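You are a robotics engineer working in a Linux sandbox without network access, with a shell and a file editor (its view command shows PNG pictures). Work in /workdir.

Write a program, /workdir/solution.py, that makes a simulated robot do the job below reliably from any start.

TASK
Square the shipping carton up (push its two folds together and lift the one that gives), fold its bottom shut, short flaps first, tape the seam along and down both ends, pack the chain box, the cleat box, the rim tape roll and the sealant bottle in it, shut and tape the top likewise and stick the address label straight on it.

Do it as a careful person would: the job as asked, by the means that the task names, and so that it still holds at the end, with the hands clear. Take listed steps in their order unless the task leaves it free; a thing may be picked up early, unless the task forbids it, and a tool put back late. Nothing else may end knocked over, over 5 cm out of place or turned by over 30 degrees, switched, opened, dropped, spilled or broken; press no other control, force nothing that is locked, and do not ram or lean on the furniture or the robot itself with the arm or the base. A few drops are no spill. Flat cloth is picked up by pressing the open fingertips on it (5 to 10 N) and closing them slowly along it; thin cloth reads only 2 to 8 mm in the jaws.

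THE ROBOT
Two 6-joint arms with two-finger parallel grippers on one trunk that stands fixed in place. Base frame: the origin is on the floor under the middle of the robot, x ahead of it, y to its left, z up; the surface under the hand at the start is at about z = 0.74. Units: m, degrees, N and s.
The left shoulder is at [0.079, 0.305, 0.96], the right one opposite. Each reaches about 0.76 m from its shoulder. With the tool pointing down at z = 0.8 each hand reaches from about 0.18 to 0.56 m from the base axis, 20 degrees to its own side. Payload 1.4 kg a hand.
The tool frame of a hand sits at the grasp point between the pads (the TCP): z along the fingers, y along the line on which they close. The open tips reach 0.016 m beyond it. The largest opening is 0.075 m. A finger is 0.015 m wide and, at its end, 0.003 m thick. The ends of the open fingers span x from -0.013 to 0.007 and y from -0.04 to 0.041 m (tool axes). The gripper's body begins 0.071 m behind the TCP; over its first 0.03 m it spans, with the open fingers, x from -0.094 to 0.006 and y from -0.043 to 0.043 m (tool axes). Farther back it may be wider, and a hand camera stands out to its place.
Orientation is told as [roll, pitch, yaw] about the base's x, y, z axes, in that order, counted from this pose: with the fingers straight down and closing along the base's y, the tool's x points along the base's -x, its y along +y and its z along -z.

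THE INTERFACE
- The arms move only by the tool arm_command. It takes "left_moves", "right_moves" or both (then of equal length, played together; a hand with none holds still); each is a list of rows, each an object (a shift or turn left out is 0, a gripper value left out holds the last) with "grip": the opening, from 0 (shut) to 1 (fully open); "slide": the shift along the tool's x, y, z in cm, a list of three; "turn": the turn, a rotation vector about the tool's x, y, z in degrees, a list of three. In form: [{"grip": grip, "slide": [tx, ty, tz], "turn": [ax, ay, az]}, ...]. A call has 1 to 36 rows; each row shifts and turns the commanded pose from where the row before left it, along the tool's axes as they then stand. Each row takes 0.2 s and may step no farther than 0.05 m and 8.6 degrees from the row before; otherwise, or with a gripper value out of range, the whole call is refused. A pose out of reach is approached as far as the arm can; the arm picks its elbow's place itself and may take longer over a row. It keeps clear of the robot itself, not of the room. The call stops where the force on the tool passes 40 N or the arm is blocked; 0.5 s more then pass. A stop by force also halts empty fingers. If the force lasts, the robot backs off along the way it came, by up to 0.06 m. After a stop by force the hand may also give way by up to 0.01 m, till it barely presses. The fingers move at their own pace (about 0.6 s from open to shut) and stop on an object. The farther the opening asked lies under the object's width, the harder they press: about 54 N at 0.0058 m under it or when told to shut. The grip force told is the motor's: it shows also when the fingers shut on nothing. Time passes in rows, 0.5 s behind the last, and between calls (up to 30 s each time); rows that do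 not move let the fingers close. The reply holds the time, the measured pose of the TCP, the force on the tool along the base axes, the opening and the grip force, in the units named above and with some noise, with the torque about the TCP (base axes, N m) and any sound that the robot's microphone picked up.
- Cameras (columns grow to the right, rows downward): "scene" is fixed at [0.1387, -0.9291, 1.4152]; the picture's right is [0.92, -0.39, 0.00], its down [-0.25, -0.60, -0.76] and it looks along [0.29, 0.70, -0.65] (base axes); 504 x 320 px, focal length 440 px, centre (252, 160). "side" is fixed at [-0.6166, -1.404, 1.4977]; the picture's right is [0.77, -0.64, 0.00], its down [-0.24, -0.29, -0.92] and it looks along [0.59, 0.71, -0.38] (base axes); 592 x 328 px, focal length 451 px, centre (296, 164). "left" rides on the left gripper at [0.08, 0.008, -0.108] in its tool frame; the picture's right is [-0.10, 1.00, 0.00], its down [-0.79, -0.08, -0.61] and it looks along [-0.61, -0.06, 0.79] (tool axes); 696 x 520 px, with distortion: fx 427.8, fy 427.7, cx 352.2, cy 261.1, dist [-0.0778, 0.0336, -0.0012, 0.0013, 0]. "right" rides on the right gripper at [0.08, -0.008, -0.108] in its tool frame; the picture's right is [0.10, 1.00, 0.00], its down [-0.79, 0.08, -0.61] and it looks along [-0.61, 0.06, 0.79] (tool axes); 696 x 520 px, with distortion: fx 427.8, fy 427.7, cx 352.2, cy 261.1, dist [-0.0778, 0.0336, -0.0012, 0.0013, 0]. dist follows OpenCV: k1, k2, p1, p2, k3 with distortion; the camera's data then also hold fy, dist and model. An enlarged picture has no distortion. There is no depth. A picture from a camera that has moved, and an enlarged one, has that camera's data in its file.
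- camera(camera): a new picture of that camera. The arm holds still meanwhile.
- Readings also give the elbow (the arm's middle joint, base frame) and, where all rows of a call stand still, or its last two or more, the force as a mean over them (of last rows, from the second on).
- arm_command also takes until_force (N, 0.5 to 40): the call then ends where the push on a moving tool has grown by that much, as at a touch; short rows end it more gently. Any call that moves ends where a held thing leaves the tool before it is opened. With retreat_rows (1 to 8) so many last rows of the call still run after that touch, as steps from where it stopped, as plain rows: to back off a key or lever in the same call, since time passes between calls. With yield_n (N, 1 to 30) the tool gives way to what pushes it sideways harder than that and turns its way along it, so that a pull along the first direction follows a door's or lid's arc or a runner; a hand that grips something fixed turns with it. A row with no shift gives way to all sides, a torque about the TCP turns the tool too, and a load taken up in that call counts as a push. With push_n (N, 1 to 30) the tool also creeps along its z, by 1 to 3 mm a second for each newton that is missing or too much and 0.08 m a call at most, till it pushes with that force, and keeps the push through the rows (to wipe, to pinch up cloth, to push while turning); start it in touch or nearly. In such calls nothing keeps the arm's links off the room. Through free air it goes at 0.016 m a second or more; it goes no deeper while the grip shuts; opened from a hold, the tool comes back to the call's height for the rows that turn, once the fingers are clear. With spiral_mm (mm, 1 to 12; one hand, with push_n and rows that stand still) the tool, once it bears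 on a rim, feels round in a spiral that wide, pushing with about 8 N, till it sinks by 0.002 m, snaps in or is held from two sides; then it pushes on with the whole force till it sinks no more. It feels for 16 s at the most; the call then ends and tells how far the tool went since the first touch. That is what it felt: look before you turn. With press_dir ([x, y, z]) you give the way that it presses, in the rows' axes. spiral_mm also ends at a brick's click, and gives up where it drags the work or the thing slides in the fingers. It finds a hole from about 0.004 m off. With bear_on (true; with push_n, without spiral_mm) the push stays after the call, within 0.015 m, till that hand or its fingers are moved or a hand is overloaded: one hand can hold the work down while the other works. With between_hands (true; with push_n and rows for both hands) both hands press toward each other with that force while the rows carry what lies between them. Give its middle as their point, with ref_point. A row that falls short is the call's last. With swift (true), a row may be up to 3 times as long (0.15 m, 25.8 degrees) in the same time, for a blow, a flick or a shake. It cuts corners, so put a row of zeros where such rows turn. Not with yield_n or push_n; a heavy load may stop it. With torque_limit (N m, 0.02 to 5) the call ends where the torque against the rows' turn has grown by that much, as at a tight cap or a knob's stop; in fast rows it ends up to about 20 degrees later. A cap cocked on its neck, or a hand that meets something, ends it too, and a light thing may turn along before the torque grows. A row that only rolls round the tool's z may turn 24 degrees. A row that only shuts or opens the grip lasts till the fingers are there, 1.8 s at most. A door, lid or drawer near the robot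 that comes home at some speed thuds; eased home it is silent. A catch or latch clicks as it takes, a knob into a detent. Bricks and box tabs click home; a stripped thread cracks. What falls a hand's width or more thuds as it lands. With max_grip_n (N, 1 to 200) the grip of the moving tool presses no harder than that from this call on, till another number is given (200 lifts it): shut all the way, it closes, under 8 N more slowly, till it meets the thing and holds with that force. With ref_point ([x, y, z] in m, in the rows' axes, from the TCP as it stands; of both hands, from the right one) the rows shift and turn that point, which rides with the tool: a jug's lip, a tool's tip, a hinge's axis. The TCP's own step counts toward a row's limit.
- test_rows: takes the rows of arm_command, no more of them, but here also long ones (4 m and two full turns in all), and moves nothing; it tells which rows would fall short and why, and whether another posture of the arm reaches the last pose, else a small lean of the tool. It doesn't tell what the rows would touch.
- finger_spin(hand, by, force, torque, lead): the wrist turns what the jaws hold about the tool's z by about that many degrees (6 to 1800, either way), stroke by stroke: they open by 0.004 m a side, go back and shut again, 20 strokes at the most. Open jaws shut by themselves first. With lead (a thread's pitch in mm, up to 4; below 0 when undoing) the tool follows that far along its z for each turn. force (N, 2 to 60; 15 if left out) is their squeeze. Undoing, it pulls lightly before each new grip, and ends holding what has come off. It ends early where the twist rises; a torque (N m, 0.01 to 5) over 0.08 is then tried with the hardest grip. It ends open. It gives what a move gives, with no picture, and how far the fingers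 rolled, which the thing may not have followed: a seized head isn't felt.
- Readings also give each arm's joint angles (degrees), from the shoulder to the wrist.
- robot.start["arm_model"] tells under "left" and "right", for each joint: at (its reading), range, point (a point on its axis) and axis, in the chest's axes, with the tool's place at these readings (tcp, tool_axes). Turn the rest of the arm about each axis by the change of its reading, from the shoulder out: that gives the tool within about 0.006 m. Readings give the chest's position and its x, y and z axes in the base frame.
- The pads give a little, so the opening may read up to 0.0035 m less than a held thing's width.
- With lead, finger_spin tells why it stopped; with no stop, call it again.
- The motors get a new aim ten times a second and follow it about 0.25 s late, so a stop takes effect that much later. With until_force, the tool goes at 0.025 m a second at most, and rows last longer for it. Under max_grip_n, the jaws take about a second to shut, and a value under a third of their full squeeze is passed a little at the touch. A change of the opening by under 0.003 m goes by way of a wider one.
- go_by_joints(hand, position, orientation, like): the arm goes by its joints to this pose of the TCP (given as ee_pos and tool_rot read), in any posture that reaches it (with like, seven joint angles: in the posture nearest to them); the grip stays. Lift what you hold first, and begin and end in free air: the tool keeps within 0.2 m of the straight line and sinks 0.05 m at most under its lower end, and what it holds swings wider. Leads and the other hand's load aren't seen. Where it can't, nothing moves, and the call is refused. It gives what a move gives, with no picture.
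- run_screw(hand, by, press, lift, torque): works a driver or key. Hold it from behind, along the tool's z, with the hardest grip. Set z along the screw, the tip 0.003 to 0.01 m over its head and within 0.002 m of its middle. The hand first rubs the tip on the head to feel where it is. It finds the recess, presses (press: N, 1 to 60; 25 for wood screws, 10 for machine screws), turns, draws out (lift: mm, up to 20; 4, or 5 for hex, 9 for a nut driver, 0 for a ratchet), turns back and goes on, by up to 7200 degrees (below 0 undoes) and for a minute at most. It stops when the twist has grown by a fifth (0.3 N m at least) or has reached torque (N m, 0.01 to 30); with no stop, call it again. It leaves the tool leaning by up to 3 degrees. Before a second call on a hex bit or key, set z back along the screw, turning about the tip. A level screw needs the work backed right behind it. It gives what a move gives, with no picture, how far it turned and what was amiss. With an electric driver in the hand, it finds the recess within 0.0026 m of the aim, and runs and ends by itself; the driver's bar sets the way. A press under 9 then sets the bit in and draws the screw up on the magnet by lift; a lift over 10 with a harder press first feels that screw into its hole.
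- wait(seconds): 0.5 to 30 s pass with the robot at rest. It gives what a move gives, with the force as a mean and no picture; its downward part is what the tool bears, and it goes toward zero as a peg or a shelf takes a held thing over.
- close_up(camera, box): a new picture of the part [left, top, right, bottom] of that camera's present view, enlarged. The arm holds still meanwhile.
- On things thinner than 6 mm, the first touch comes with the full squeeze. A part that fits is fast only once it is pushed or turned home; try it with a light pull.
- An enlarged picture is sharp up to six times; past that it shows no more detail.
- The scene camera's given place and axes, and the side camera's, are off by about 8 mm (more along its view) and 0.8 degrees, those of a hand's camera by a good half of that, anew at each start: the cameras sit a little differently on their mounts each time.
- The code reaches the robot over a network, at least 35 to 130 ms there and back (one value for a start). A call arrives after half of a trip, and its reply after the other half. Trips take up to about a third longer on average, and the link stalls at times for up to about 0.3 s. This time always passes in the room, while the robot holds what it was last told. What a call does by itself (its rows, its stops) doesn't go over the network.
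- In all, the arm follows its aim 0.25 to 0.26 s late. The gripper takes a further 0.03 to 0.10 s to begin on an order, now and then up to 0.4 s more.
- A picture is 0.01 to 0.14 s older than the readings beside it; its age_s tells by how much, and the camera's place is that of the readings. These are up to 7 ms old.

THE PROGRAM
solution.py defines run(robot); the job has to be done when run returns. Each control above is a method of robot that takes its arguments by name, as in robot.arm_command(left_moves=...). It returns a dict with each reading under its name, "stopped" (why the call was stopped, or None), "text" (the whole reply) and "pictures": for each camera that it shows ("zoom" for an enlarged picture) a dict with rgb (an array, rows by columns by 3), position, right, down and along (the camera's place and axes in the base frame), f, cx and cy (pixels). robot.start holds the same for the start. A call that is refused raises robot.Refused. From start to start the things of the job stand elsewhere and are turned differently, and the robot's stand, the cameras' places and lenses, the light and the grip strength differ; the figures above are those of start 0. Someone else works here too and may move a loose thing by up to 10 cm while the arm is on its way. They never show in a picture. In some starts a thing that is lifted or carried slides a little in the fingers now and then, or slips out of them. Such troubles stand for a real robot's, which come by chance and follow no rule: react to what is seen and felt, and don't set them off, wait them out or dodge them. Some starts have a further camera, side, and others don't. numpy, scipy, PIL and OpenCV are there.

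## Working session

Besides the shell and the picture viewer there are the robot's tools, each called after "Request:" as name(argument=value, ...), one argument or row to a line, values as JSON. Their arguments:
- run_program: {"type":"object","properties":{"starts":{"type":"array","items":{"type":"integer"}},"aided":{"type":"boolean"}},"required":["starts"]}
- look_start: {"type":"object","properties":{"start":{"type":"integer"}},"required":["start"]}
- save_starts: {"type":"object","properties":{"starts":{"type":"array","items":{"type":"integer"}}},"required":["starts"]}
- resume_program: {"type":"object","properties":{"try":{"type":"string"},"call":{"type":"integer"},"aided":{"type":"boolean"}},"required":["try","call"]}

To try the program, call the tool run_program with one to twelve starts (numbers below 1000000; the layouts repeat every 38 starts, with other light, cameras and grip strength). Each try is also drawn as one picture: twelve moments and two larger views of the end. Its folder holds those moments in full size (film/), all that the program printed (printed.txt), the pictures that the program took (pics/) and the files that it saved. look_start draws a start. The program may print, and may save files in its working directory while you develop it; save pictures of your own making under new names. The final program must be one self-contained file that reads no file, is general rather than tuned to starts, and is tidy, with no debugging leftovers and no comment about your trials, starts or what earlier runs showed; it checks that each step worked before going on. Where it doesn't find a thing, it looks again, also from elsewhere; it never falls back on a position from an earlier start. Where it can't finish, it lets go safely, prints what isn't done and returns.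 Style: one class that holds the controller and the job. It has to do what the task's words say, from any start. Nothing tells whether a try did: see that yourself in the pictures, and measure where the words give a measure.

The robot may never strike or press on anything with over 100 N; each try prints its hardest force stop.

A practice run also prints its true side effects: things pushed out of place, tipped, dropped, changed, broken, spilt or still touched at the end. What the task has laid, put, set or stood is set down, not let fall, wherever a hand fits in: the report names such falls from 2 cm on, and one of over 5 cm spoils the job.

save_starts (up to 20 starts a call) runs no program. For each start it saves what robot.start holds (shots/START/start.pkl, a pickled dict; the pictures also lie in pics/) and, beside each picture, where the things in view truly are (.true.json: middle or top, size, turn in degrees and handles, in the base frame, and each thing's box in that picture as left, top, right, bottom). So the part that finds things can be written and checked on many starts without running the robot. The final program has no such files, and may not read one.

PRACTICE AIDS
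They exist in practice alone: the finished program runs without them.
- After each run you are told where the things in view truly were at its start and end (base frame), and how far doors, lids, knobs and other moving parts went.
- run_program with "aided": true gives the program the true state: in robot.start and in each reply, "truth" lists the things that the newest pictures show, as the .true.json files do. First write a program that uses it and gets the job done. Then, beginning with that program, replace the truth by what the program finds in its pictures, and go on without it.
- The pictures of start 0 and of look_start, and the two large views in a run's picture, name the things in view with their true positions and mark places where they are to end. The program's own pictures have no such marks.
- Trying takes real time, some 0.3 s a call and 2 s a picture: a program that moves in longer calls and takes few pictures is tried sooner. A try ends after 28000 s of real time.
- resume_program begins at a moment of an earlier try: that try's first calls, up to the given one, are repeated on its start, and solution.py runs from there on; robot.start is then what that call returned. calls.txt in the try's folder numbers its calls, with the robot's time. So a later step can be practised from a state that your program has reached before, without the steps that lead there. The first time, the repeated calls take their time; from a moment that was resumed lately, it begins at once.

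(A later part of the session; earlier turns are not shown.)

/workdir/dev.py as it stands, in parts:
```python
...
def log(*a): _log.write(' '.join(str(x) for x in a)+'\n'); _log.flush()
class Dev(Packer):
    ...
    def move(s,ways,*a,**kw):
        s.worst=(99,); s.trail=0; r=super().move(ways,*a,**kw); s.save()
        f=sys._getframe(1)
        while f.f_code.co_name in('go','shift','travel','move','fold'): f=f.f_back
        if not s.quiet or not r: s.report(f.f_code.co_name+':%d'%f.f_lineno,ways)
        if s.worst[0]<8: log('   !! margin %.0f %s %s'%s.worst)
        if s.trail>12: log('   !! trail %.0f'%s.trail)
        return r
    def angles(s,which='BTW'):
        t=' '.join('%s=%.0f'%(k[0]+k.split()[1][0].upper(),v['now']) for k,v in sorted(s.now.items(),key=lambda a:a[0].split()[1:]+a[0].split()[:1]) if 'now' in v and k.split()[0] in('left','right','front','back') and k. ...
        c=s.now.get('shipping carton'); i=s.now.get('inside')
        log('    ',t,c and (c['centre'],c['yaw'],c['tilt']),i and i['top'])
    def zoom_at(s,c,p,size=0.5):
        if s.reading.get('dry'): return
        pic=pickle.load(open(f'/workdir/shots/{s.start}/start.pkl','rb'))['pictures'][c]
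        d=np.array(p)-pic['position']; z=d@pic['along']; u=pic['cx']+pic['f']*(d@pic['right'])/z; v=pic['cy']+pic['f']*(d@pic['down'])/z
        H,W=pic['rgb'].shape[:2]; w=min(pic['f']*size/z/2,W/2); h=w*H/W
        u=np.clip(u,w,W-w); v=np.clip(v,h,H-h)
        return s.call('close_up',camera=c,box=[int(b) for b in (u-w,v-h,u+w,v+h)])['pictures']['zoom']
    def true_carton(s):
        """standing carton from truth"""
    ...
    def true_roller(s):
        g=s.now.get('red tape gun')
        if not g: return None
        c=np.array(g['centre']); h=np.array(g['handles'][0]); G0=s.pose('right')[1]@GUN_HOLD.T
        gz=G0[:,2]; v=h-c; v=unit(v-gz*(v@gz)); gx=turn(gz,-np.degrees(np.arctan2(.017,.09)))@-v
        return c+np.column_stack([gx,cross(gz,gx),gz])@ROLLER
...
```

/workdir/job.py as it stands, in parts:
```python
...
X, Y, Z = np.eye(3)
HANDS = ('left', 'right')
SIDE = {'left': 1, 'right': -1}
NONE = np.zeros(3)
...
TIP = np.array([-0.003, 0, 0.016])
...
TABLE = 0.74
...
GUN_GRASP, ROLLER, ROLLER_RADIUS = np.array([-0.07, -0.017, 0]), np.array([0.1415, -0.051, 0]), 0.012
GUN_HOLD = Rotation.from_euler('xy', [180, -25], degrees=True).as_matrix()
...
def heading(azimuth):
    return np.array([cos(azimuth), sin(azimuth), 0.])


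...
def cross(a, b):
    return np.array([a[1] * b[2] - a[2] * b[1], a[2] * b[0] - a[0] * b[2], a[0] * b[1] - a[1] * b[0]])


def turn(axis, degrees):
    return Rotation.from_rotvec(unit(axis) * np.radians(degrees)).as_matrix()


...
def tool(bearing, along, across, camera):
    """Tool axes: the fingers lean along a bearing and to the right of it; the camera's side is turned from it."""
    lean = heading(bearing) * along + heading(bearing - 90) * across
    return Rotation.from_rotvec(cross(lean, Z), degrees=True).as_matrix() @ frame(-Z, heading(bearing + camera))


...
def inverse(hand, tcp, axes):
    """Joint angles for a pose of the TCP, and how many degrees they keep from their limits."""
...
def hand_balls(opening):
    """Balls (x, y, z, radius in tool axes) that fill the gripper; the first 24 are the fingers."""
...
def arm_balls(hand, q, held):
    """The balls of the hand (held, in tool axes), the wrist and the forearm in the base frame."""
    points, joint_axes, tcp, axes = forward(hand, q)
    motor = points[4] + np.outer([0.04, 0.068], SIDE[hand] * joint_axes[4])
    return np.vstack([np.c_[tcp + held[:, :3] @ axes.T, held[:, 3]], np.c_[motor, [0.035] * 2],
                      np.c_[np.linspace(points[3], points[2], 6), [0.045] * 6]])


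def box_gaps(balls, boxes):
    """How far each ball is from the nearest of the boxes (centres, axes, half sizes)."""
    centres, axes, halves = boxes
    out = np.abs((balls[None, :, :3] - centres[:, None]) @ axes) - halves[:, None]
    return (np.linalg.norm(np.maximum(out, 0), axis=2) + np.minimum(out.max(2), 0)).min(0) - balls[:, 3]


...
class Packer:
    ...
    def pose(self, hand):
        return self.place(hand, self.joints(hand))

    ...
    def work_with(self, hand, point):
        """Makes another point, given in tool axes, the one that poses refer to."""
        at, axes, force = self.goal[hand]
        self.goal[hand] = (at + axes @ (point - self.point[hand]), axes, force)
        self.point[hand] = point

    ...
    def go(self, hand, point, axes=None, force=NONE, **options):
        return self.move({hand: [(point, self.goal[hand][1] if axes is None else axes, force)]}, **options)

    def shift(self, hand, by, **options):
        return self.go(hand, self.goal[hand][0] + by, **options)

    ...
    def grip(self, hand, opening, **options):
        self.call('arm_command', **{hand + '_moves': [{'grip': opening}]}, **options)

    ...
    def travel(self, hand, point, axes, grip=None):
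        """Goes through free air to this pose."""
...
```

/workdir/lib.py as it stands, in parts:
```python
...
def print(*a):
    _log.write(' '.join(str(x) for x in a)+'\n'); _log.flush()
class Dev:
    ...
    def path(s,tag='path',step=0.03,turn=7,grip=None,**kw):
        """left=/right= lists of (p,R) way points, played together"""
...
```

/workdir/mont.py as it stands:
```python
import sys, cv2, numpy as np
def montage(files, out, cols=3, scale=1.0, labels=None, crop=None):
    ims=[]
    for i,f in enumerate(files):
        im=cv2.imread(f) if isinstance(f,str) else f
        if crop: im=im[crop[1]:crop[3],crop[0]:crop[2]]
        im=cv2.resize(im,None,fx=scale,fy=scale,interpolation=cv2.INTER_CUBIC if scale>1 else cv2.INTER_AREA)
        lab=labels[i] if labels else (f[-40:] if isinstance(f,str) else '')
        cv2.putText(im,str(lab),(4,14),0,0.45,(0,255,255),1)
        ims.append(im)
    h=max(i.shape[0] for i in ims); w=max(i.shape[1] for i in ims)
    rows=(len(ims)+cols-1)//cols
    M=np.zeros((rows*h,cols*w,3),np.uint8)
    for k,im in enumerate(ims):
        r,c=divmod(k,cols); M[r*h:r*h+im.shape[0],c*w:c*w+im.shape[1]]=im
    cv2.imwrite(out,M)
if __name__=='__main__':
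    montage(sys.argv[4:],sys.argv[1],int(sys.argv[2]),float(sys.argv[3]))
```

```bash
cd /workdir; cat dev.py; echo ------; cat solution.py; cat l.sh s.sh
```

```text
import sys,time,pickle,builtins; sys.path.insert(0,'/workdir')
from job import *
np.set_printoptions(precision=4,suppress=True,linewidth=200)
_log=open('log.txt','w')
def log(*a): _log.write(' '.join(str(x) for x in a)+'\n'); _log.flush()
class Dev(Packer):
    quiet=False
    def __init__(s,robot,start=None,resume=None,**kw):
        s.truth={}; s.now={}; s.t0=time.time(); s.n=0; s.start=start; s.depth=0
        super().__init__(robot)
        if resume:
            best=None
            with open(f'/workdir/runs/{resume}/rec.pkl','rb') as f:
                while True:
                    try: r=pickle.load(f)
                    except EOFError: break
                    if r['t']<=robot.start.get('t',1e9)+0.3: best=r
            log('resumed',best['t'],robot.start.get('t'))
            if 'cmd' in best:
                s.sent=best['cmd']; s.truth=best['truth']; s.calib()
                s.goal={h:(g[0]+g[1]@TIP,g[1],g[2]) for h,g in best['goal'].items()}
            else: s.__dict__.update({k:v for k,v in best.items() if k not in('t','reading','t0')})
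        elif start is not None and kw.get('calib',True): s.calib()
        s.take(robot.start)
    def calib(s):
        s.errors={h:np.array(v) for h,v in pickle.load(open('/workdir/tmp/calib.pkl','rb'))[s.start].items() if h in HANDS}
        s.goal={h:(*s.pose(h),NONE) for h in HANDS}
    def take(s,r):
        if 'truth' in r:
            s.now={t['name'].replace('shipping carton ',''):t for t in r['truth']}; s.truth.update(s.now)
    def save(s):
        if s.reading.get('dry'): return
        with open('rec.pkl','ab') as f: pickle.dump(dict({k:v for k,v in s.__dict__.items() if k not in('robot','reading','now')},t=s.reading['t']),f)
    def call(s,control,**kw):
        r=super().call(control,**kw); s.n+=1; s.take(r); s.save(); return r
    def report(s,tag,hands):
        t='[%d %.0fs] %s'%(s.n,s.reading['t'],tag)
        for h in hands:
            p,R=s.pose(h); g=s.goal[h]
            t+=' |%s %s e%s a%.0f F%s w%.0f'%(h[0],np.round(p,3),np.round((p-g[0])*1000).astype(int),np.linalg.norm(turn_between(R,g[1])),np.round(s.felt(h)).astype(int),s.opening(h)*1000)
            with open('kdata.pkl','ab') as f: pickle.dump((h,inverse(h,*s.read_pose(h))[0],inverse(h,*s.sent[h])[0],s.reading[h+'_wrist_force'],s.reading[h+'_ft_torque']),f)
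        if s.reading.get('stopped'): t+=' STOP '+str(s.reading['stopped'])[8:70]
        for l in s.reading.get('text','').split('\n'):
            if l and not l.startswith(('t:','left_','right_','chest','left joints','right joints','stops so far','stopped in')): t+=' // '+l
        log(' '.join(t.split()).replace('[ ','['))
    def aim(s,h,p,R,F):
        q,m=s.solve(h,p,R)
        if m<s.__dict__.get('worst',(99,))[0]: s.worst=(m,h,np.round(q).astype(int))
        L,b=s.levers(h,q); s.trail=max(s.__dict__.get('trail',0),np.abs(np.degrees((L@F+b)/STIFFNESS)).max())
        return super().aim(h,p,R,F)
    def move(s,ways,*a,**kw):
        s.worst=(99,); s.trail=0; r=super().move(ways,*a,**kw); s.save()
        f=sys._getframe(1)
        while f.f_code.co_name in('go','shift','travel','move','fold'): f=f.f_back
        if not s.quiet or not r: s.report(f.f_code.co_name+':%d'%f.f_lineno,ways)
        if s.worst[0]<8: log('   !! margin %.0f %s %s'%s.worst)
        if s.trail>12: log('   !! trail %.0f'%s.trail)
        return r
    def angles(s,which='BTW'):
        t=' '.join('%s=%.0f'%(k[0]+k.split()[1][0].upper(),v['now']) for k,v in sorted(s.now.items(),key=lambda a:a[0].split()[1:]+a[0].split()[:1]) if 'now' in v and k.split()[0] in('left','right','front','back') and k.split()[1][0].upper() in which)
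        c=s.now.get('shipping carton'); i=s.now.get('inside')
        log('    ',t,c and (c['centre'],c['yaw'],c['tilt']),i and i['top'])
    def zoom_at(s,c,p,size=0.5):
        if s.reading.get('dry'): return
        pic=pickle.load(open(f'/workdir/shots/{s.start}/start.pkl','rb'))['pictures'][c]
        d=np.array(p)-pic['position']; z=d@pic['along']; u=pic['cx']+pic['f']*(d@pic['right'])/z; v=pic['cy']+pic['f']*(d@pic['down'])/z
        H,W=pic['rgb'].shape[:2]; w=min(pic['f']*size/z/2,W/2); h=w*H/W
        u=np.clip(u,w,W-w); v=np.clip(v,h,H-h)
        return s.call('close_up',camera=c,box=[int(b) for b in (u-w,v-h,u+w,v+h)])['pictures']['zoom']
    def true_carton(s):
        """standing carton from truth"""
        T=s.now; c=T.get('shipping carton')
        W=[T[k+' wall']['centre'] for k in('left','right') if k+' wall' in T]
        yaw=c['yaw']; seam=135+wrap(yaw-135,180); n=heading(seam-90); f=np.array(c['centre'])
        if len(W)==2: ctr=np.mean(W,0)
        else: ctr=f+n*SHORT*np.sign((SPOT-f)@n)
        s.carton=(np.r_[ctr[:2],TABLE],seam,f[2]+WALL/2); log('carton',np.round(ctr,3),seam,s.carton[2])
        if not s.flaps: s.flaps={(h,l):0 for h in HANDS for l in(False,True)}
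    def true_roller(s):
        g=s.now.get('red tape gun')
        if not g: return None
        c=np.array(g['centre']); h=np.array(g['handles'][0]); G0=s.pose('right')[1]@GUN_HOLD.T
        gz=G0[:,2]; v=h-c; v=unit(v-gz*(v@gz)); gx=turn(gz,-np.degrees(np.arctan2(.017,.09)))@-v
        return c+np.column_stack([gx,cross(gz,gx),gz])@ROLLER
    def gun(s):
        r=s.true_roller(); c,seam,top=s.carton; f=lambda p:np.round(np.array([(p-c)@heading(seam),(p-c)@heading(seam-90),p[2]-top])*1000).astype(int)
        G=s.pose('right')[1]@GUN_HOLD.T; F=s.felt('right')
        log('     roller read',f(s.pose('right')[0]),'true',None if r is None else f(r),'tilt %.0f'%np.degrees(np.arctan2(-G[:,0]@heading(seam),-G[2,0])),'F(D,N,Z)',np.round([F@heading(seam),F@heading(seam-90),F[2]],1),[(k,v) for k,v in s.now.items() if 'tape' in k and 'gun' not in k and 'rim' not in k])
------
import sys; sys.path.insert(0,'/workdir')
from dev import *
import job
def view(d,h,target,az,el,dist,roll=0):
    w=heading(az)*sin(el)-Z*cos(el)
    zc=unit([-.61,-.06*SIDE[h],.79]); xc=np.array([-.1*SIDE[h],1,0]); C=frame(zc,xc)
    W=turn(w,roll)@frame(w,heading(az-90)); R=W@C.T
    cam=np.array([.08,.008*SIDE[h],-.108])
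    return target-w*dist+R@(d.point[h]-cam),R
def run(robot):
    d=Dev(robot,37,'048_start37'); D=heading(136); N=heading(46); c=d.carton[0]+Z*.2
    p,R,F=d.goal['left']; d.go('left',p,R); d.shift('left',Z*.03)
    d.shift('right',Z*.07)
    lying=turn(Z,25); d.travel('right',np.array([.648,-.543,.93]),turn(Z,26)@GUN_HOLD)
    t=d.carton[0]+D*.105+Z*.14
    best=max(((d.solve('left',*view(d,'left',t,az,el,.25,r))[1],az,el,r) for az in range(-90,0,10) for el in (45,55,65) for r in range(0,360,30)))
    log(best); d.travel('left',*view(d,'left',t,best[1],best[2],.25,best[3])); d.call('camera',camera='left')
    d.zoom_at('scene',c-D*.08-Z*.03,.25); d.zoom_at('side',c-D*.08-Z*.03,.25)
    d.zoom_at('side',np.array([.76,-.24,.87]),.3)
#!/bin/bash
cd /workdir; d=${2:-$(ls -d runs/* | tail -1)}; echo $d; cut -c1-${1:-200} $d/log.txt
#!/bin/bash
# montage of the last N pictures of the last run: s.sh N cols scale [dir]
cd /workdir; d=${4:-$(ls -d runs/* | tail -1)}; python3 mont.py tmp/m.png ${2:-2} ${3:-0.7} $(ls $d/pics/*.png | tail -${1:-4})
```

```bash
cd /workdir; ls runs | tail -5; ls runs/049_start37 runs/049_start37/film runs/049_start37/pics | head -60; cat runs/049_start37/log.txt | cut -c1-220; cat runs/021_start37/solution.py 2>/dev/null | head -80
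```

```text
045_start37
046_start37
047_start37
048_start37
049_start37
runs/049_start37:
calls.txt
film
film.png
log.txt
pics
printed.txt
rec.pkl
solution.py

runs/049_start37/film:
00_223s.png
01_223s.png
02_235s.png
03_235s.png
04_235s.png
05_248s.png
06_248s.png
07_264s.png
08_264s.png
09_264s.png
10_268s.png
11_268s.png

runs/049_start37/pics:
178_zoom.json
178_zoom.png
187_left.json
187_left.png
188_zoom.json
188_zoom.png
189_zoom.json
189_zoom.png
190_zoom.json
190_zoom.png
resumed 246.8 246.9
(np.float64(59.10227558187279), -50, 65, 150)
import sys; sys.path.insert(0,'/workdir')
from lib2 import *
from lib import print
def run(robot):
    d=Dev2(robot,37,'015_start37')
    x,y=.515,-.165
    RL=frame([0.4,-0.6,-0.7],x=[-1,0,0]); RR=frame([0.25,0.55,-0.78],x=[-1,0,0])
    def C(th): return np.array([x,y+0.102-0.21-0.15*np.cos(np.radians(th)),0.7445+0.15*np.sin(np.radians(th))])
    RR=rot(X,-9)@RR
    d.mv(left=[T([x,y+.111,.742],RL,[0,-3,-5])],right=[T(C(100),RR,[0,1.5,-6])],step=0.008); d.angles()
    d.mv(left=[T([x,y+.112,.745],RL),T([x,y+.115,.755],RL),T([x-.03,y+.16,.81],RL),T([x-.1,y+.35,.93],RL)],step=.02); d.angles()
    for th,f in ((110,6),(120,4),(135,3),(145,2.5)):
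        d.mv(right=[T(C(th),RR,[0,1,-f])],step=0.008); d.angles()
    d.zoom_at('side',[x,y-0.05,0.8],0.55)
    for th,f in ((130,1.5),(115,1),(100,1)):
        d.mv(right=[T(C(th),RR,[0,0,-f])],step=0.008); d.angles()
    d.by('right',[0,0,0.04]); d.call('wait',seconds=3); d.angles()
    d.zoom_at('side',[x,y-0.05,0.8],0.55)
```

View /workdir/start0/pics/000_scene.png

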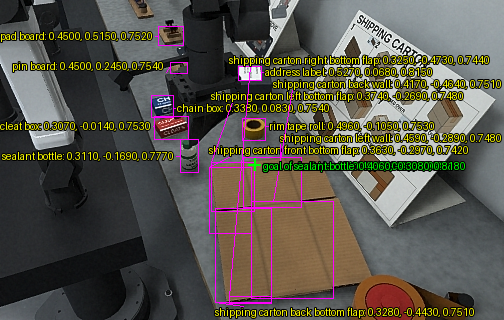

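```bash
cd /workdir; ls -t tmp | head -30; cat $(ls -t tmp/opt*.py | head -1); cat tmp/lay.py; cat runs/015_start37/solution.py; cat runs/049_start37/calls.txt | tail -15
```

```text
m.png
k.py
job_crease.py
opt3.py
a.txt
b.txt
opt2.py
opt.py
lay.py
plan.py
log.txt
scan_gun.py
t5.py
t4.py
t3.py
t2.py
t1.py
m2.png
calib.pkl
true_011_start10.pkl
true_011_start23.pkl
true_011_start37.pkl
from opt import *
def cost(v,h,k,a,r,other,verbose=False):
    res=[]; worst={}
    for c,psi,H in CASES:
      for aa in a:
        ang={kk:other.get(kk,aa) for kk in('+d','-d','+n','-n')}
        pan=panels(c,psi,H,ang); R=tool(psi,*v); tip=flap_tip(c,psi,H,k,aa,r,.006)
        q,m=inverse(h,tip-R@TIP,R); B=arm_balls(h,q,HB)
        oth=min(box_gaps(B,b).min() for kk,b in pan.items() if kk not in (k,'w'+k))
        g=np.minimum(box_gaps(B,pan[k]),box_gaps(B,pan['w'+k]))
        vals=dict(m=m,oth=oth*1e3,body=g[24:].min()*1e3,fing=np.delete(g[:24],[0,12]).min()*1e3)
        res+=[max(30-m,0),max(15-vals['oth'],0),max(18-vals['body'],0),2*max(4-vals['fing'],0)]
        for kk,vv in vals.items(): worst[kk]=min(worst.get(kk,999),round(vv))
    if verbose: print(h,k,a,r,np.round(v).astype(int).tolist(),worst)
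    return np.array(res)
for h,k,x0,other in (('left','+n',(-40,-25,-28),{'+d':90,'-d':90,'-n':0}),('right','-n',(5,45,140),{'+d':90,'-d':90,'+n':0}),('right','-n',(-20,40,90),{'+d':90,'-d':90,'+n':0}),
                     ('left','+d',(-45,0,0),{'+n':0,'-n':0,'-d':0}),('right','-d',(25,25,136),{'+n':0,'-n':0,'+d':0})):
    for a,r in (([0],.005),([0,30,55],.064)):
        x0=np.array(x0,float); o=least_squares(lambda x:np.r_[cost(x,h,k,a,r,other),.1*(x-x0)],x0,max_nfev=30,x_scale=10); cost(o.x,h,k,a,r,other,True)
import json,glob,numpy as np,cv2
def things(s):
    T={}
    for f in sorted(glob.glob(f'/workdir/shots/{s}/pics/*.true.json')):
        for t in json.load(open(f))['things']: T[t['name']]=t
    return T
if __name__=='__main__':
  ims=[]
  for s in range(38):
    T=things(s); im=np.full((150,310,3),255,np.uint8); k=230
    px=lambda p:(int((0.5-p[1])*k),int((0.8-p[0])*k))
    def rect(c,sz,yaw,col):
        a=np.radians(yaw); u=np.array([np.cos(a),np.sin(a)]); v=np.array([-u[1],u[0]]); c=np.array(c[:2])
        cv2.polylines(im,[np.array([px(c+u*sz[0]/2*i+v*sz[1]/2*j) for i,j in((1,1),(1,-1),(-1,-1),(-1,1))])],True,col,1)
    for n,t in T.items():
        if 'size' not in t or 'centre' not in t: continue
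        col={'chain box':(255,0,0),'cleat box':(0,0,255),'rim tape roll':(0,200,230),'sealant bottle':(0,160,0),'address label':(200,0,200),'red tape gun':(0,0,150)}.get(n,(120,120,120))
        if n=='shipping carton':
            a=np.radians(t['yaw']); rect(np.array(t['centre'][:2])+.075*np.array([np.cos(a),np.sin(a)]),(.36,.256),t['yaw'],(0,100,180))
        else: rect(t['centre'],t['size'],t.get('yaw',0),col)
    rect((.41,-.12),(.216,.156),135,(0,0,0)); cv2.putText(im,str(s),(2,12),0,.45,(0,0,0)); cv2.rectangle(im,(0,0),(309,149),(200,200,200))
    ims.append(im)
  ims+=[ims[0]*0+255]*2
  cv2.imwrite('/workdir/tmp/m.png',np.vstack([np.hstack(ims[i:i+5]) for i in range(0,40,5)]))
import sys; sys.path.insert(0,'/workdir')
from lib2 import *
from lib import print
def run(robot):
    st=which(robot); d=Dev2(robot,st)
    x,y,_=d.truth['shipping carton']['centre']
    RL=frame([0.4,-0.6,-0.7],x=[-1,0,0]); RR=frame([0.25,0.55,-0.78],x=[-1,0,0]); zr=0.7495
    d.mv(left=[d.goal['left']],right=[d.goal['right']],grip={'left':0,'right':0})
    yl,yr=y+0.111,y-0.261
    d.jump('left',*T([x,yl+0.005,0.79],RL)[:2]); d.jump('right',*T([x,yr-0.01,0.79],RR)[:2])
    d.mv(left=[T([x,yl+0.005,0.76],RL)],right=[T([x,yr-0.01,0.76],RR)],step=0.015)
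    d.mv(left=[T([x,yl+0.005,0.742],RL,[0,0,-4])],right=[T([x,yr-0.01,zr],RR,[0,0,0])],step=0.003)
    for f in (6,12,20):
        d.mv(left=[T([x+0.0005*f,yl,0.742],RL,[0,-f,-6])],right=[T([x-0.0005*f,yr+0.005,zr],RR,[0,f,0])],step=0.003); d.angles()
    def arc(th,f,out=0):
        c=np.array([0,-0.21-0.15*np.cos(np.radians(th)),0.15*np.sin(np.radians(th))]); n=-unit(c)
        R=rot(X,-0.1*th)@RR
        d.mv(str(th),left=[T([x+0.0005*f,yl,0.742],RL,[0,-f*n[1],-6])],right=[T(np.array([x-0.0005*f,y+0.102,zr-0.005])+c-n*out,R,f*n)],step=0.008); d.angles()
    for th in (8,16,25,40,60,80,100): arc(th,np.interp(th,[0,15,40,90],[20,20,12,5]))
    for th in (90,80,70,60,50): arc(th,0,0.005)
    d.r.wait(seconds=10); d.by('right',[0,0,0]); d.angles()
    d.zoom_at('side',[x,y-0.05,0.8],0.55)
135 242.6 s close_up
136 244.6 s arm_command
137 246.8 s arm_command
138 246.8 s close_up
139 246.9 s close_up
140 248.3 s arm_command
141 249.0 s arm_command
142 250.2 s arm_command
143 259.5 s arm_command
144 263.8 s arm_command
145 267.6 s arm_command
146 267.7 s camera
147 267.7 s close_up
148 267.8 s close_up
149 267.9 s close_up
```

```bash
cd /workdir; cat > tmp/opt4.py <<'E'
import sys; sys.path.insert(0,'/workdir')
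from job import *
from scipy.optimize import least_squares
HB=hand_balls(0)
def case(h,psi,th,c=(.41,-.16),pn=-.055,ph=.125):
    D=heading(psi); N=heading(psi-90); Rr=turn(D,th) if (turn(D,10)@Z)@N>0 else turn(D,-th)
    rel=N*(-pn)+Z*(.0905-ph)      # box centre from P
    tip=N*(.0765-pn)-Z*ph
    P=np.r_[c,TABLE]+N*(pn+.08*th/90)+Z*(-(Rr@tip)[2])
    box=(np.array([P+Rr@rel,[.6,0,TABLE-.05]]),np.array([Rr@np.column_stack([D,N,Z]),np.eye(3)]),np.array([[.108,.078,.0905],[.45,1.5,.05]]))
    return P+D*SIDE[h]*.111,box
def cost(v,h,psi,verbose=False):
    res=[]; worst={}
    for th in (0,30,50,70,90):
        tip,box=case(h,psi,th); R=tool(psi,*v[:3])
        R=turn(heading(psi),v[3]*(th-45)/90)@R if len(v)>3 else R
        q,m=inverse(h,tip-R@TIP,R); g=box_gaps(arm_balls(h,q,HB),box)
        vals=dict(m=m,body=g[24:].min()*1e3,fing=np.delete(g[:24],[0,12]).min()*1e3)
        res+=[max(30-m,0),max(25-vals['body'],0),2*max(6-vals['fing'],0)]
        for kk,vv in vals.items(): worst[kk]=min(worst.get(kk,999),round(vv))
    if verbose: print(h,psi,np.round(v).astype(int).tolist(),worst)
    return np.array(res)
if __name__=='__main__':
  print(turn(heading(135),10)@Z@heading(45))
  for psi in (135,120):
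    for h,x0s in (('left',[(-45,0,0),(-50,0,90),(-50,0,-90)]),('right',[(35,30,136),(35,30,90),(35,30,0),(35,30,45),(35,30,-45)])):
        for x0 in x0s:
            x0=np.array(x0,float); o=least_squares(lambda x:np.r_[cost(x,h,psi),.05*(x-x0)],x0,max_nfev=30,x_scale=10); cost(o.x,h,psi,True)
E
python3 tmp/opt4.py
```

```text
0.17364817766693033
left 135 [-72, 0, -1] {'m': 31, 'body': 60, 'fing': 6}
left 135 [-53, 2, 78] {'m': 30, 'body': 45, 'fing': 6}
left 135 [-50, 0, -90] {'m': 39, 'body': 43, 'fing': 8}
right 135 [29, 50, 92] {'m': 30, 'body': 30, 'fing': 6}
right 135 [27, 48, 45] {'m': 30, 'body': 25, 'fing': 6}
right 135 [22, 40, -1] {'m': 30, 'body': 27, 'fing': 6}
right 135 [26, 48, 43] {'m': 30, 'body': 27, 'fing': 6}
right 135 [23, 41, -6] {'m': 30, 'body': 25, 'fing': 6}
left 120 [-72, -1, 1] {'m': 30, 'body': 60, 'fing': 6}
left 120 [-50, 0, 90] {'m': 35, 'body': 42, 'fing': 8}
left 120 [-51, -1, -82] {'m': 30, 'body': 43, 'fing': 6}
right 120 [40, 42, 103] {'m': 30, 'body': 34, 'fing': 6}
right 120 [32, 34, 90] {'m': 30, 'body': 26, 'fing': 7}
right 120 [32, 33, 0] {'m': 30, 'body': 39, 'fing': 12}
right 120 [31, 34, 45] {'m': 30, 'body': 33, 'fing': 9}
right 120 [34, 32, -43] {'m': 30, 'body': 32, 'fing': 10}
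```

```bash
cd /workdir; cat > solution.py <<'E'
import sys; sys.path.insert(0,'/workdir')
from dev import *
import job
def run(robot):
    d=Dev(robot,37,'049_start37'); D=heading(136); N=heading(46); c=d.carton[0]
    log(d.carton,d.flaps,d.pose('right'),d.true_roller())
    centre=np.array([.509,-.576,.769]); yaw=10
    at,axes=centre+turn(Z,yaw)@GUN_GRASP,turn(Z,yaw+16)@GUN_HOLD
    d.work_with('right',NONE)
    d.go('right',at+Z*.06,axes); d.go('right',at+Z*.015,axes,step=.01); log(d.now.get('red tape gun'))
    d.go('right',at,axes,step=.005); log(d.now.get('red tape gun'))
    d.load['right']=(0,NONE); d.cargo['right']=np.zeros((0,4))
    d.go('right',at,axes,step=.005); log(d.now.get('red tape gun'))
    d.grip('right',1); d.shift('right',-axes[:,2]*.08); log(d.now.get('red tape gun'))
    d.work_with('right',TIP); d.work_with('left',TIP)
    d.true_carton(); c=d.carton[0]
    R={'left':tool(136,-50,0,-45),'right':tool(136,24,42,0)}
    def at(h,n,z,f,away=0): return (c+N*n+Z*z+D*SIDE[h]*(.1065+.003+away),R[h],-D*SIDE[h]*f)
    for h in HANDS: d.travel(h,*at(h,-.055,.125,0,.025)[:2],grip=0)
    d.move({h:[at(h,-.055,.12,0),at(h,-.055,.12,7)] for h in HANDS},step=.008); d.angles('T')
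    for n,z in ((-.05,.14),(-.04,.16),(-.02,.18),(0,.2)):
        d.move({h:[at(h,n,z,7)] for h in HANDS},step=.008); d.angles('T')
    d.zoom_at('side',c+Z*.1,.6); d.zoom_at('scene',c+Z*.1,.6)
E
```

```text
(no output)
```

Request:
resume_program(
  try="049_start37",
  call=149,
  aided=true,
)

```text
start 37: the program ran to its end; ended at 292 s after 15 calls; force stops 0; side effects: none; picture: runs/050_start37/film.png
truly, at the start (base frame, m): shipping carton middle [0.515, -0.165, 0.742], turned -90.0 degrees; chain box middle [0.539, 0.225, 0.754], turned -13.0 degrees; shipping carton inside top [0.468, -0.165, 0.818], turned -90.0 degrees; cleat box middle [0.376, 0.013, 0.753], turned -174.0 degrees; rim tape roll middle [0.598, -0.029, 0.753], turned -8.0 degrees; sealant bottle middle [0.329, 0.147, 0.777], turned -115.0 degrees; address label middle [0.59, 0.11, 0.815], turned -90.0 degrees; shipping carton front bottom flap middle [0.424, -0.165, 0.742], turned to 0.0 degrees (shut 90.0, open 0.0); shipping carton left bottom flap middle [0.428, -0.135, 0.748], turned to 0.0 degrees (shut 90.0, open 0.0); shipping carton back bottom flap middle [0.424, -0.315, 0.751], turned to 0.0 degrees (shut 90.0, open 0.0); shipping carton right bottom flap middle [0.428, -0.345, 0.744], turned to -0.0 degrees (shut 90.0, open 0.0); shipping carton left wall middle [0.515, -0.135, 0.748], turned to 2.0 degrees (shut 90.0, open 0.0); shipping carton back wall middle [0.515, -0.315, 0.751], turned to 178.0 degrees (shut 90.0, open 0.0); shipping carton right wall middle [0.515, -0.345, 0.744], turned to 2.0 degrees (shut 90.0, open 0.0); pad pin middle [0.465, 0.348, 0.766], turned 14.0 degrees; shipping carton left top flap middle [0.602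, -0.135, 0.748], turned to 0.0 degrees (shut 90.0, open 0.0)
truly, at the end (base frame, m): shipping carton middle [0.428, -0.16, 0.898], turned -32.0 degrees; chain box middle [0.539, 0.225, 0.754], turned -13.0 degrees; rim tape roll middle [0.6, 0.01, 0.753], turned -5.0 degrees; sealant bottle middle [0.329, 0.147, 0.777], turned -115.0 degrees; address label middle [0.59, 0.11, 0.815], turned -90.0 degrees; shipping carton front top flap middle [0.379, -0.237, 0.894], turned to 0.9 degrees (shut 90.0, open 0.0); shipping carton left wall middle [0.342, -0.102, 0.822], turned to 87.4 degrees (shut 90.0, open 0.0); shipping carton right top flap middle [0.476, -0.29, 0.818], turned to -0.0 degrees (shut 90.0, open 0.0); shipping carton right wall middle [0.523, -0.216, 0.822], turned to 87.4 degrees (shut 90.0, open 0.0); shipping carton front bottom flap middle [0.457, -0.114, 0.862], turned to 90.3 degrees (shut 90.0, open 0.0); shipping carton left top flap middle [0.296, -0.176, 0.818], turned to 0.8 degrees (shut 90.0, open 0.0); shipping carton right bottom flap middle [0.517, -0.154, 0.822], turned to 90.0 degrees (shut 90.0, open 0.0); shipping carton back bottom flap middle [0.464, -0.115, 0.785], turned to 90.2 degrees (shut 90.0, open 0.0); shipping carton back top flap middle [0.388, -0.235, 0.742], turned to 1.6 degrees (shut 90.0, open 0.0); shipping carton back wall middle [0.437, -0.158, 0.745], turned to 92.6 degrees (shut 90.0, open 0.0); carton leaflet middle [0.779, -0.24, 0.873], turned -90.0 degrees
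truly, parts that move: shipping carton front bottom flap turns from 90 (shut) to 0 (open) degrees: 0 at the start, 0 to 90.3 on the way, 90.3 at the end; shipping carton left bottom flap turns from 90 (shut) to 0 (open) degrees: 0 at the start, 0 to 91.2 on the way, 90 at the end; shipping carton back bottom flap turns from 90 (shut) to 0 (open) degrees: 0 at the start, 0 to 90.3 on the way, 90.2 at the end; shipping carton right bottom flap turns from 90 (shut) to 0 (open) degrees: -0 at the start, -0 to 90 on the way, 90 at the end; shipping carton left wall turns from 90 (shut) to 0 (open) degrees: 2 at the start, 2 to 87.4 on the way, 87.4 at the end; shipping carton back wall turns from 90 (shut) to 0 (open) degrees: 178 at the start, 92.6 to 178 on the way, 92.6 at the end; shipping carton right wall turns from 90 (shut) to 0 (open) degrees: 2 at the start, 2 to 87.4 on the way, 87.4 at the end; shipping carton left top flap turns from 90 (shut) to 0 (open) degrees: 0 at the start, 0 to 0.8 on the way, 0.8 at the end
```

```bash
cd /workdir; ./l.sh 260
```

```text
runs/050_start37
resumed 267.6 267.9
(array([ 0.411, -0.175,  0.74 ]), 136, 0.922) {('left', False): 90, ('left', True): 90, ('right', False): 90, ('right', True): 90} (array([ 0.6455, -0.5427,  0.9338]), array([[ 0.8135,  0.438 ,  0.3825],
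       [ 0.4007, -0.8989,  0.1773],
       [ 0.4215,  0.009 , -0.9068]])) [ 0.6407 -0.5395  0.9273]
{'name': 'red tape gun', 'centre': [0.502, -0.558, 0.785], 'size': [0.307, 0.125, 0.058], 'yaw': 26.0, 'tilt': 1, 'foot_top_z': [0.753, 0.816], 'handles': [[0.425, -0.614, 0.786]]}
{'name': 'red tape gun', 'centre': [0.503, -0.558, 0.77], 'size': [0.307, 0.125, 0.058], 'yaw': 26.0, 'tilt': 1, 'foot_top_z': [0.739, 0.801], 'handles': [[0.426, -0.614, 0.771]]}
{'name': 'red tape gun', 'centre': [0.503, -0.558, 0.77], 'size': [0.307, 0.125, 0.058], 'yaw': 26.0, 'tilt': 1, 'foot_top_z': [0.739, 0.801], 'handles': [[0.426, -0.614, 0.771]]}
{'name': 'red tape gun', 'centre': [0.503, -0.558, 0.769], 'size': [0.307, 0.125, 0.058], 'yaw': 26.0, 'tilt': 0, 'foot_top_z': [0.74, 0.798], 'handles': [[0.426, -0.614, 0.769]]}
carton [ 0.411 -0.175  0.869] 136.0 0.922
     bT=1 fT=1 rT=-0 ([0.357, -0.228, 0.869], -44.0, 90) [0.41, -0.173, 0.916]
     bT=1 fT=1 rT=-0 ([0.36, -0.22, 0.876], -43.0, 93) [0.415, -0.163, 0.919]
     bT=1 fT=1 rT=-0 ([0.367, -0.212, 0.897], -43.0, 101) [0.424, -0.15, 0.928]
     bT=1 fT=1 rT=-0 ([0.381, -0.197, 0.921], -43.0, 114) [0.442, -0.131, 0.932]
     bT=1 fT=1 rT=-0 ([0.458, -0.112, 0.904], -32.0, 163) None
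```

View /workdir/runs/050_start37/film.png

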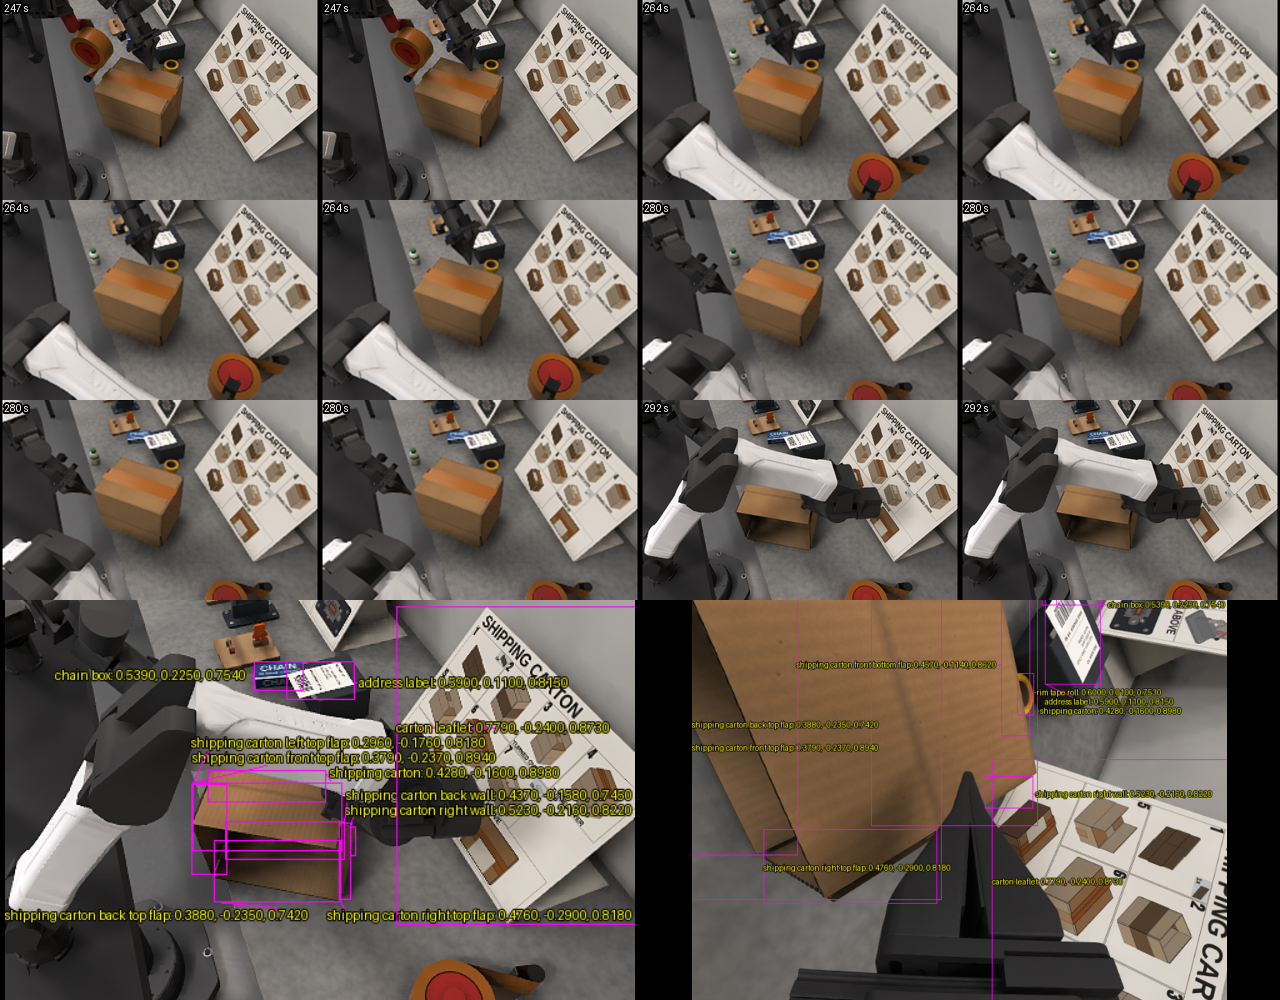

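```bash
cd /workdir; cat runs/050_start37/calls.txt | tail -17; cat > solution.py <<'E'
import sys; sys.path.insert(0,'/workdir')
from dev import *
import job
def run(robot):
    d=Dev(robot,37,'050_start37'); D=heading(136); N=heading(46); d.quiet=False
    c=np.array([.411,-.175,TABLE]); d.carton=(c,136,.922)
    R={'left':tool(136,-50,0,-45),'right':tool(136,24,42,0)}
    def at(h,n,z,f,away=0): return (c+N*n+Z*z+D*SIDE[h]*(.1065+.003+away),R[h],-D*SIDE[h]*f+Z*.5*(f>0))
    def rel():
        t=d.now.get('shipping carton'); 
        if not t: return
        f=np.array(t['centre']); th=t['tilt']-90; D2=heading(t['yaw']+180); Rr=turn(D2,th); A=Rr@np.column_stack([D2,cross(D2,Z),Z])
        log('   tilt',th,'yaw',t['yaw'],[np.round((d.pose(h)[0]-f)@A*1000).astype(int) for h in HANDS])
    d.move({h:[at(h,-.05,.12,0),at(h,-.05,.12,10)] for h in HANDS},step=.008); rel()
    for n,z in ((-.045,.14),(-.04,.16),(-.03,.17),(-.02,.18),(-.01,.19),(0,.2)):
        d.move({h:[at(h,n,z,10)] for h in HANDS},step=.008); rel()
    d.zoom_at('side',c+Z*.1,.6); d.zoom_at('scene',c+Z*.1,.6)
E
```

```text
148 267.8 s close_up
149 267.9 s close_up
150 269.2 s arm_command
151 270.8 s arm_command
152 272.0 s arm_command
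153 272.7 s arm_command
154 274.7 s arm_command
155 275.9 s arm_command
156 280.1 s arm_command
157 285.3 s arm_command
158 287.3 s arm_command
159 288.4 s arm_command
160 289.6 s arm_command
161 291.0 s arm_command
162 292.3 s arm_command
163 292.4 s close_up
164 292.5 s close_up
```

Request:
resume_program(
  try="050_start37",
  call=157,
  aided=true,
)

```text
start 37: the program ran to its end; ended at 294 s after 9 calls; force stops 0; side effects: none; picture: runs/051_start37/film.png
truly, at the start (base frame, m): shipping carton middle [0.515, -0.165, 0.742], turned -90.0 degrees; chain box middle [0.539, 0.225, 0.754], turned -13.0 degrees; shipping carton inside top [0.468, -0.165, 0.818], turned -90.0 degrees; cleat box middle [0.376, 0.013, 0.753], turned -174.0 degrees; rim tape roll middle [0.598, -0.029, 0.753], turned -8.0 degrees; sealant bottle middle [0.329, 0.147, 0.777], turned -115.0 degrees; address label middle [0.59, 0.11, 0.815], turned -90.0 degrees; shipping carton front bottom flap middle [0.424, -0.165, 0.742], turned to 0.0 degrees (shut 90.0, open 0.0); shipping carton left bottom flap middle [0.428, -0.135, 0.748], turned to 0.0 degrees (shut 90.0, open 0.0); shipping carton back bottom flap middle [0.424, -0.315, 0.751], turned to 0.0 degrees (shut 90.0, open 0.0); shipping carton right bottom flap middle [0.428, -0.345, 0.744], turned to -0.0 degrees (shut 90.0, open 0.0); shipping carton left wall middle [0.515, -0.135, 0.748], turned to 2.0 degrees (shut 90.0, open 0.0); shipping carton back wall middle [0.515, -0.315, 0.751], turned to 178.0 degrees (shut 90.0, open 0.0); shipping carton right wall middle [0.515, -0.345, 0.744], turned to 2.0 degrees (shut 90.0, open 0.0); pad pin middle [0.465, 0.348, 0.766], turned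 14.0 degrees; shipping carton left top flap middle [0.602, -0.135, 0.748], turned to 0.0 degrees (shut 90.0, open 0.0)
truly, at the end (base frame, m): shipping carton middle [0.389, -0.155, 0.895], turned -42.0 degrees; chain box middle [0.539, 0.225, 0.754], turned -13.0 degrees; cleat box middle [0.376, 0.013, 0.753], turned -174.0 degrees; rim tape roll middle [0.6, 0.01, 0.753], turned -5.0 degrees; sealant bottle middle [0.329, 0.147, 0.777], turned -115.0 degrees; address label middle [0.59, 0.11, 0.815], turned -90.0 degrees; shipping carton front top flap middle [0.329, -0.223, 0.895], turned to 1.0 degrees (shut 90.0, open 0.0); shipping carton right wall middle [0.472, -0.228, 0.818], turned to 87.5 degrees (shut 90.0, open 0.0); shipping carton front bottom flap middle [0.424, -0.115, 0.857], turned to 90.3 degrees (shut 90.0, open 0.0); shipping carton right top flap middle [0.414, -0.293, 0.819], turned to -0.0 degrees (shut 90.0, open 0.0); shipping carton left wall middle [0.312, -0.086, 0.818], turned to 87.5 degrees (shut 90.0, open 0.0); shipping carton left bottom flap middle [0.373, -0.075, 0.82], turned to 90.0 degrees (shut 90.0, open 0.0); shipping carton left top flap middle [0.254, -0.152, 0.818], turned to 0.7 degrees (shut 90.0, open 0.0); shipping carton back bottom flap middle [0.429, -0.119, 0.78], turned to 90.2 degrees (shut 90.0, open 0.0); shipping carton back wall middle [0.394, -0.159, 0.742], turned to 92.5 degrees (shut 90.0, open 0.0); shipping carton back top flap middle [0.333, -0.227, 0.742], turned to 1.0 degrees (shut 90.0, open 0.0)
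truly, parts that move: shipping carton front bottom flap turns from 90 (shut) to 0 (open) degrees: 0 at the start, 0 to 90.3 on the way, 90.3 at the end; shipping carton left bottom flap turns from 90 (shut) to 0 (open) degrees: 0 at the start, 0 to 91.2 on the way, 90 at the end; shipping carton back bottom flap turns from 90 (shut) to 0 (open) degrees: 0 at the start, 0 to 90.3 on the way, 90.2 at the end; shipping carton right bottom flap turns from 90 (shut) to 0 (open) degrees: -0 at the start, -0 to 90 on the way, 89.9 at the end; shipping carton left wall turns from 90 (shut) to 0 (open) degrees: 2 at the start, 2 to 87.5 on the way, 87.5 at the end; shipping carton back wall turns from 90 (shut) to 0 (open) degrees: 178 at the start, 92.5 to 178 on the way, 92.5 at the end; shipping carton right wall turns from 90 (shut) to 0 (open) degrees: 2 at the start, 2 to 87.5 on the way, 87.5 at the end; shipping carton left top flap turns from 90 (shut) to 0 (open) degrees: 0 at the start, 0 to 0.8 on the way, 0.7 at the end
```

```bash
cd /workdir; ./l.sh 260; ./s.sh 2 2 1
```

```text
runs/051_start37
resumed 285.3 285.3
[135 288s] run:14 |l [0.298 -0.134 0.863] e[1 1 3] a1 F[8 -8 -1] w0 |r [0.456 -0.29 0.86 ] e[1 -3 0] a1 F[-8 8 0] w0
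   tilt 0 yaw -44.0 [array([107,  26,  -6]), array([-115,   24,   -9])]
[136 289s] run:16 |l [0.3 -0.129 0.872] e[-1 2 -8] a1 F[6 -7 1] w0 |r [0.455 -0.287 0.878] e[-3 -3 -2] a0 F[-6 8 0] w0
   tilt 4 yaw -44.0 [array([106,  26,  -6]), array([-115,   20,   -1])]
[137 290s] run:16 |l [0.303 -0.125 0.892] e[-1 2 -8] a1 F[6 -7 2] w0 |r [0.46 -0.282 0.898] e[-2 -2 -2] a0 F[-7 8 0] w0
   tilt 14 yaw -44.0 [array([107,  25,  -4]), array([-115,   19,    0])]
[138 291s] run:16 |l [0.31 -0.12 0.902] e[-2 1 -8] a1 F[6 -6 1] w0 |r [0.468 -0.275 0.908] e[-1 -2 -2] a0 F[-7 8 0] w0
   tilt 20 yaw -43.0 [array([107,  25,  -3]), array([-115,   18,    1])]
[139 292s] run:16 |l [0.316 -0.112 0.911] e[-2 1 -9] a1 F[6 -6 2] w0 |r [0.474 -0.267 0.92 ] e[-2 -2 0] a0 F[-7 8 0] w0
   tilt 28 yaw -43.0 [array([106,  26,  -3]), array([-116,   17,    2])]
[140 293s] run:16 |l [0.321 -0.107 0.922] e[-4 0 -8] a1 F[7 -7 1] w0 |r [0.483 -0.258 0.931] e[0 0 1] a1 F[-8 7 0] w0
   tilt 70 yaw -43.0 [array([107,  20,   1]), array([-115,   11,    3])]
[141 294s] run:16 |l [0.353 -0.128 0.985] e[21 -29 45] a11 F[2 -1 0] w0 |r [0.456 -0.222 0.95 ] e[-33 29 10] a10 F[0 0 1] w0
   tilt 90 yaw -42.0 [array([ 45, -90,  -4]), array([-95, -55,  -5])]
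```

```bash
cd /workdir; python3 - <<'E'
s=open('solution.py').read()
a=s.index("    d.move({h:[at(h,-.05,.12,0)")
s=s[:a]+'''    F=6
    d.move({h:[at(h,-.04,.118,0),at(h,-.04,.118,F)] for h in HANDS},step=.008); rel()
    for n,z in ((-.035,.15),(-.03,.17),(-.02,.18),(-.01,.19),(0,.2),(0,.2),(0,.2),(0,.2),(.01,.17),(.02,.14),(.025,.12)):
        d.move({h:[at(h,n,z,F)] for h in HANDS},step=.008); rel()
    d.zoom_at('side',c+Z*.1,.6); d.zoom_at('scene',c+Z*.1,.6)
'''
open('solution.py','w').write(s)
E
```

```text
(no output)
```

Request:
resume_program(
  try="050_start37",
  call=157,
  aided=true,
)

```text
start 37: the program ran to its end; ended at 299 s after 14 calls; force stops 0; side effects: carton right is still touched; carton left is still touched; picture: runs/052_start37/film.png
truly, at the start (base frame, m): shipping carton middle [0.515, -0.165, 0.742], turned -90.0 degrees; chain box middle [0.539, 0.225, 0.754], turned -13.0 degrees; shipping carton inside top [0.468, -0.165, 0.818], turned -90.0 degrees; cleat box middle [0.376, 0.013, 0.753], turned -174.0 degrees; rim tape roll middle [0.598, -0.029, 0.753], turned -8.0 degrees; sealant bottle middle [0.329, 0.147, 0.777], turned -115.0 degrees; address label middle [0.59, 0.11, 0.815], turned -90.0 degrees; shipping carton front bottom flap middle [0.424, -0.165, 0.742], turned to 0.0 degrees (shut 90.0, open 0.0); shipping carton left bottom flap middle [0.428, -0.135, 0.748], turned to 0.0 degrees (shut 90.0, open 0.0); shipping carton back bottom flap middle [0.424, -0.315, 0.751], turned to 0.0 degrees (shut 90.0, open 0.0); shipping carton right bottom flap middle [0.428, -0.345, 0.744], turned to -0.0 degrees (shut 90.0, open 0.0); shipping carton left wall middle [0.515, -0.135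, 0.748], turned to 2.0 degrees (shut 90.0, open 0.0); shipping carton back wall middle [0.515, -0.315, 0.751], turned to 178.0 degrees (shut 90.0, open 0.0); shipping carton right wall middle [0.515, -0.345, 0.744], turned to 2.0 degrees (shut 90.0, open 0.0); pad pin middle [0.465, 0.348, 0.766], turned 14.0 degrees; shipping carton left top flap middle [0.602, -0.135, 0.748], turned to 0.0 degrees (shut 90.0, open 0.0)
truly, at the end (base frame, m): shipping carton middle [0.426, -0.155, 0.895], turned -44.0 degrees; chain box middle [0.539, 0.225, 0.754], turned -13.0 degrees; rim tape roll middle [0.6, 0.01, 0.753], turned -5.0 degrees; sealant bottle middle [0.329, 0.147, 0.777], turned -115.0 degrees; address label middle [0.59, 0.11, 0.815], turned -90.0 degrees; shipping carton left wall middle [0.351, -0.083, 0.818], turned to 87.4 degrees (shut 90.0, open 0.0); shipping carton right wall middle [0.505, -0.232, 0.818], turned to 87.4 degrees (shut 90.0, open 0.0); shipping carton left bottom flap middle [0.413, -0.074, 0.82], turned to 89.9 degrees (shut 90.0, open 0.0); shipping carton right top flap middle [0.444, -0.294, 0.819], turned to -0.0 degrees (shut 90.0, open 0.0); shipping carton left top flap middle [0.291, -0.146, 0.818], turned to 0.8 degrees (shut 90.0, open 0.0); shipping carton front bottom flap middle [0.462, -0.117, 0.857], turned to 90.2 degrees (shut 90.0, open 0.0); shipping carton front top flap middle [0.362, -0.22, 0.895], turned to 0.9 degrees (shut 90.0, open 0.0); shipping carton back bottom flap middle [0.467, -0.121, 0.78], turned to 90.1 degrees (shut 90.0, open 0.0); shipping carton back wall middle [0.43, -0.159, 0.742], turned to 92.6 degrees (shut 90.0, open 0.0); shipping carton back top flap middle [0.367, -0.225, 0.742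], turned to 1.1 degrees (shut 90.0, open 0.0); carton leaflet middle [0.779, -0.24, 0.873], turned -90.0 degrees
truly, parts that move: shipping carton front bottom flap turns from 90 (shut) to 0 (open) degrees: 0 at the start, 0 to 90.3 on the way, 90.2 at the end; shipping carton left bottom flap turns from 90 (shut) to 0 (open) degrees: 0 at the start, 0 to 91.2 on the way, 89.9 at the end; shipping carton back bottom flap turns from 90 (shut) to 0 (open) degrees: 0 at the start, 0 to 90.3 on the way, 90.1 at the end; shipping carton right bottom flap turns from 90 (shut) to 0 (open) degrees: -0 at the start, -0 to 90 on the way, 89.9 at the end; shipping carton left wall turns from 90 (shut) to 0 (open) degrees: 2 at the start, 2 to 87.4 on the way, 87.4 at the end; shipping carton back wall turns from 90 (shut) to 0 (open) degrees: 178 at the start, 92.6 to 178 on the way, 92.6 at the end; shipping carton right wall turns from 90 (shut) to 0 (open) degrees: 2 at the start, 2 to 87.4 on the way, 87.4 at the end; shipping carton left top flap turns from 90 (shut) to 0 (open) degrees: 0 at the start, 0 to 0.8 on the way, 0.8 at the end
```

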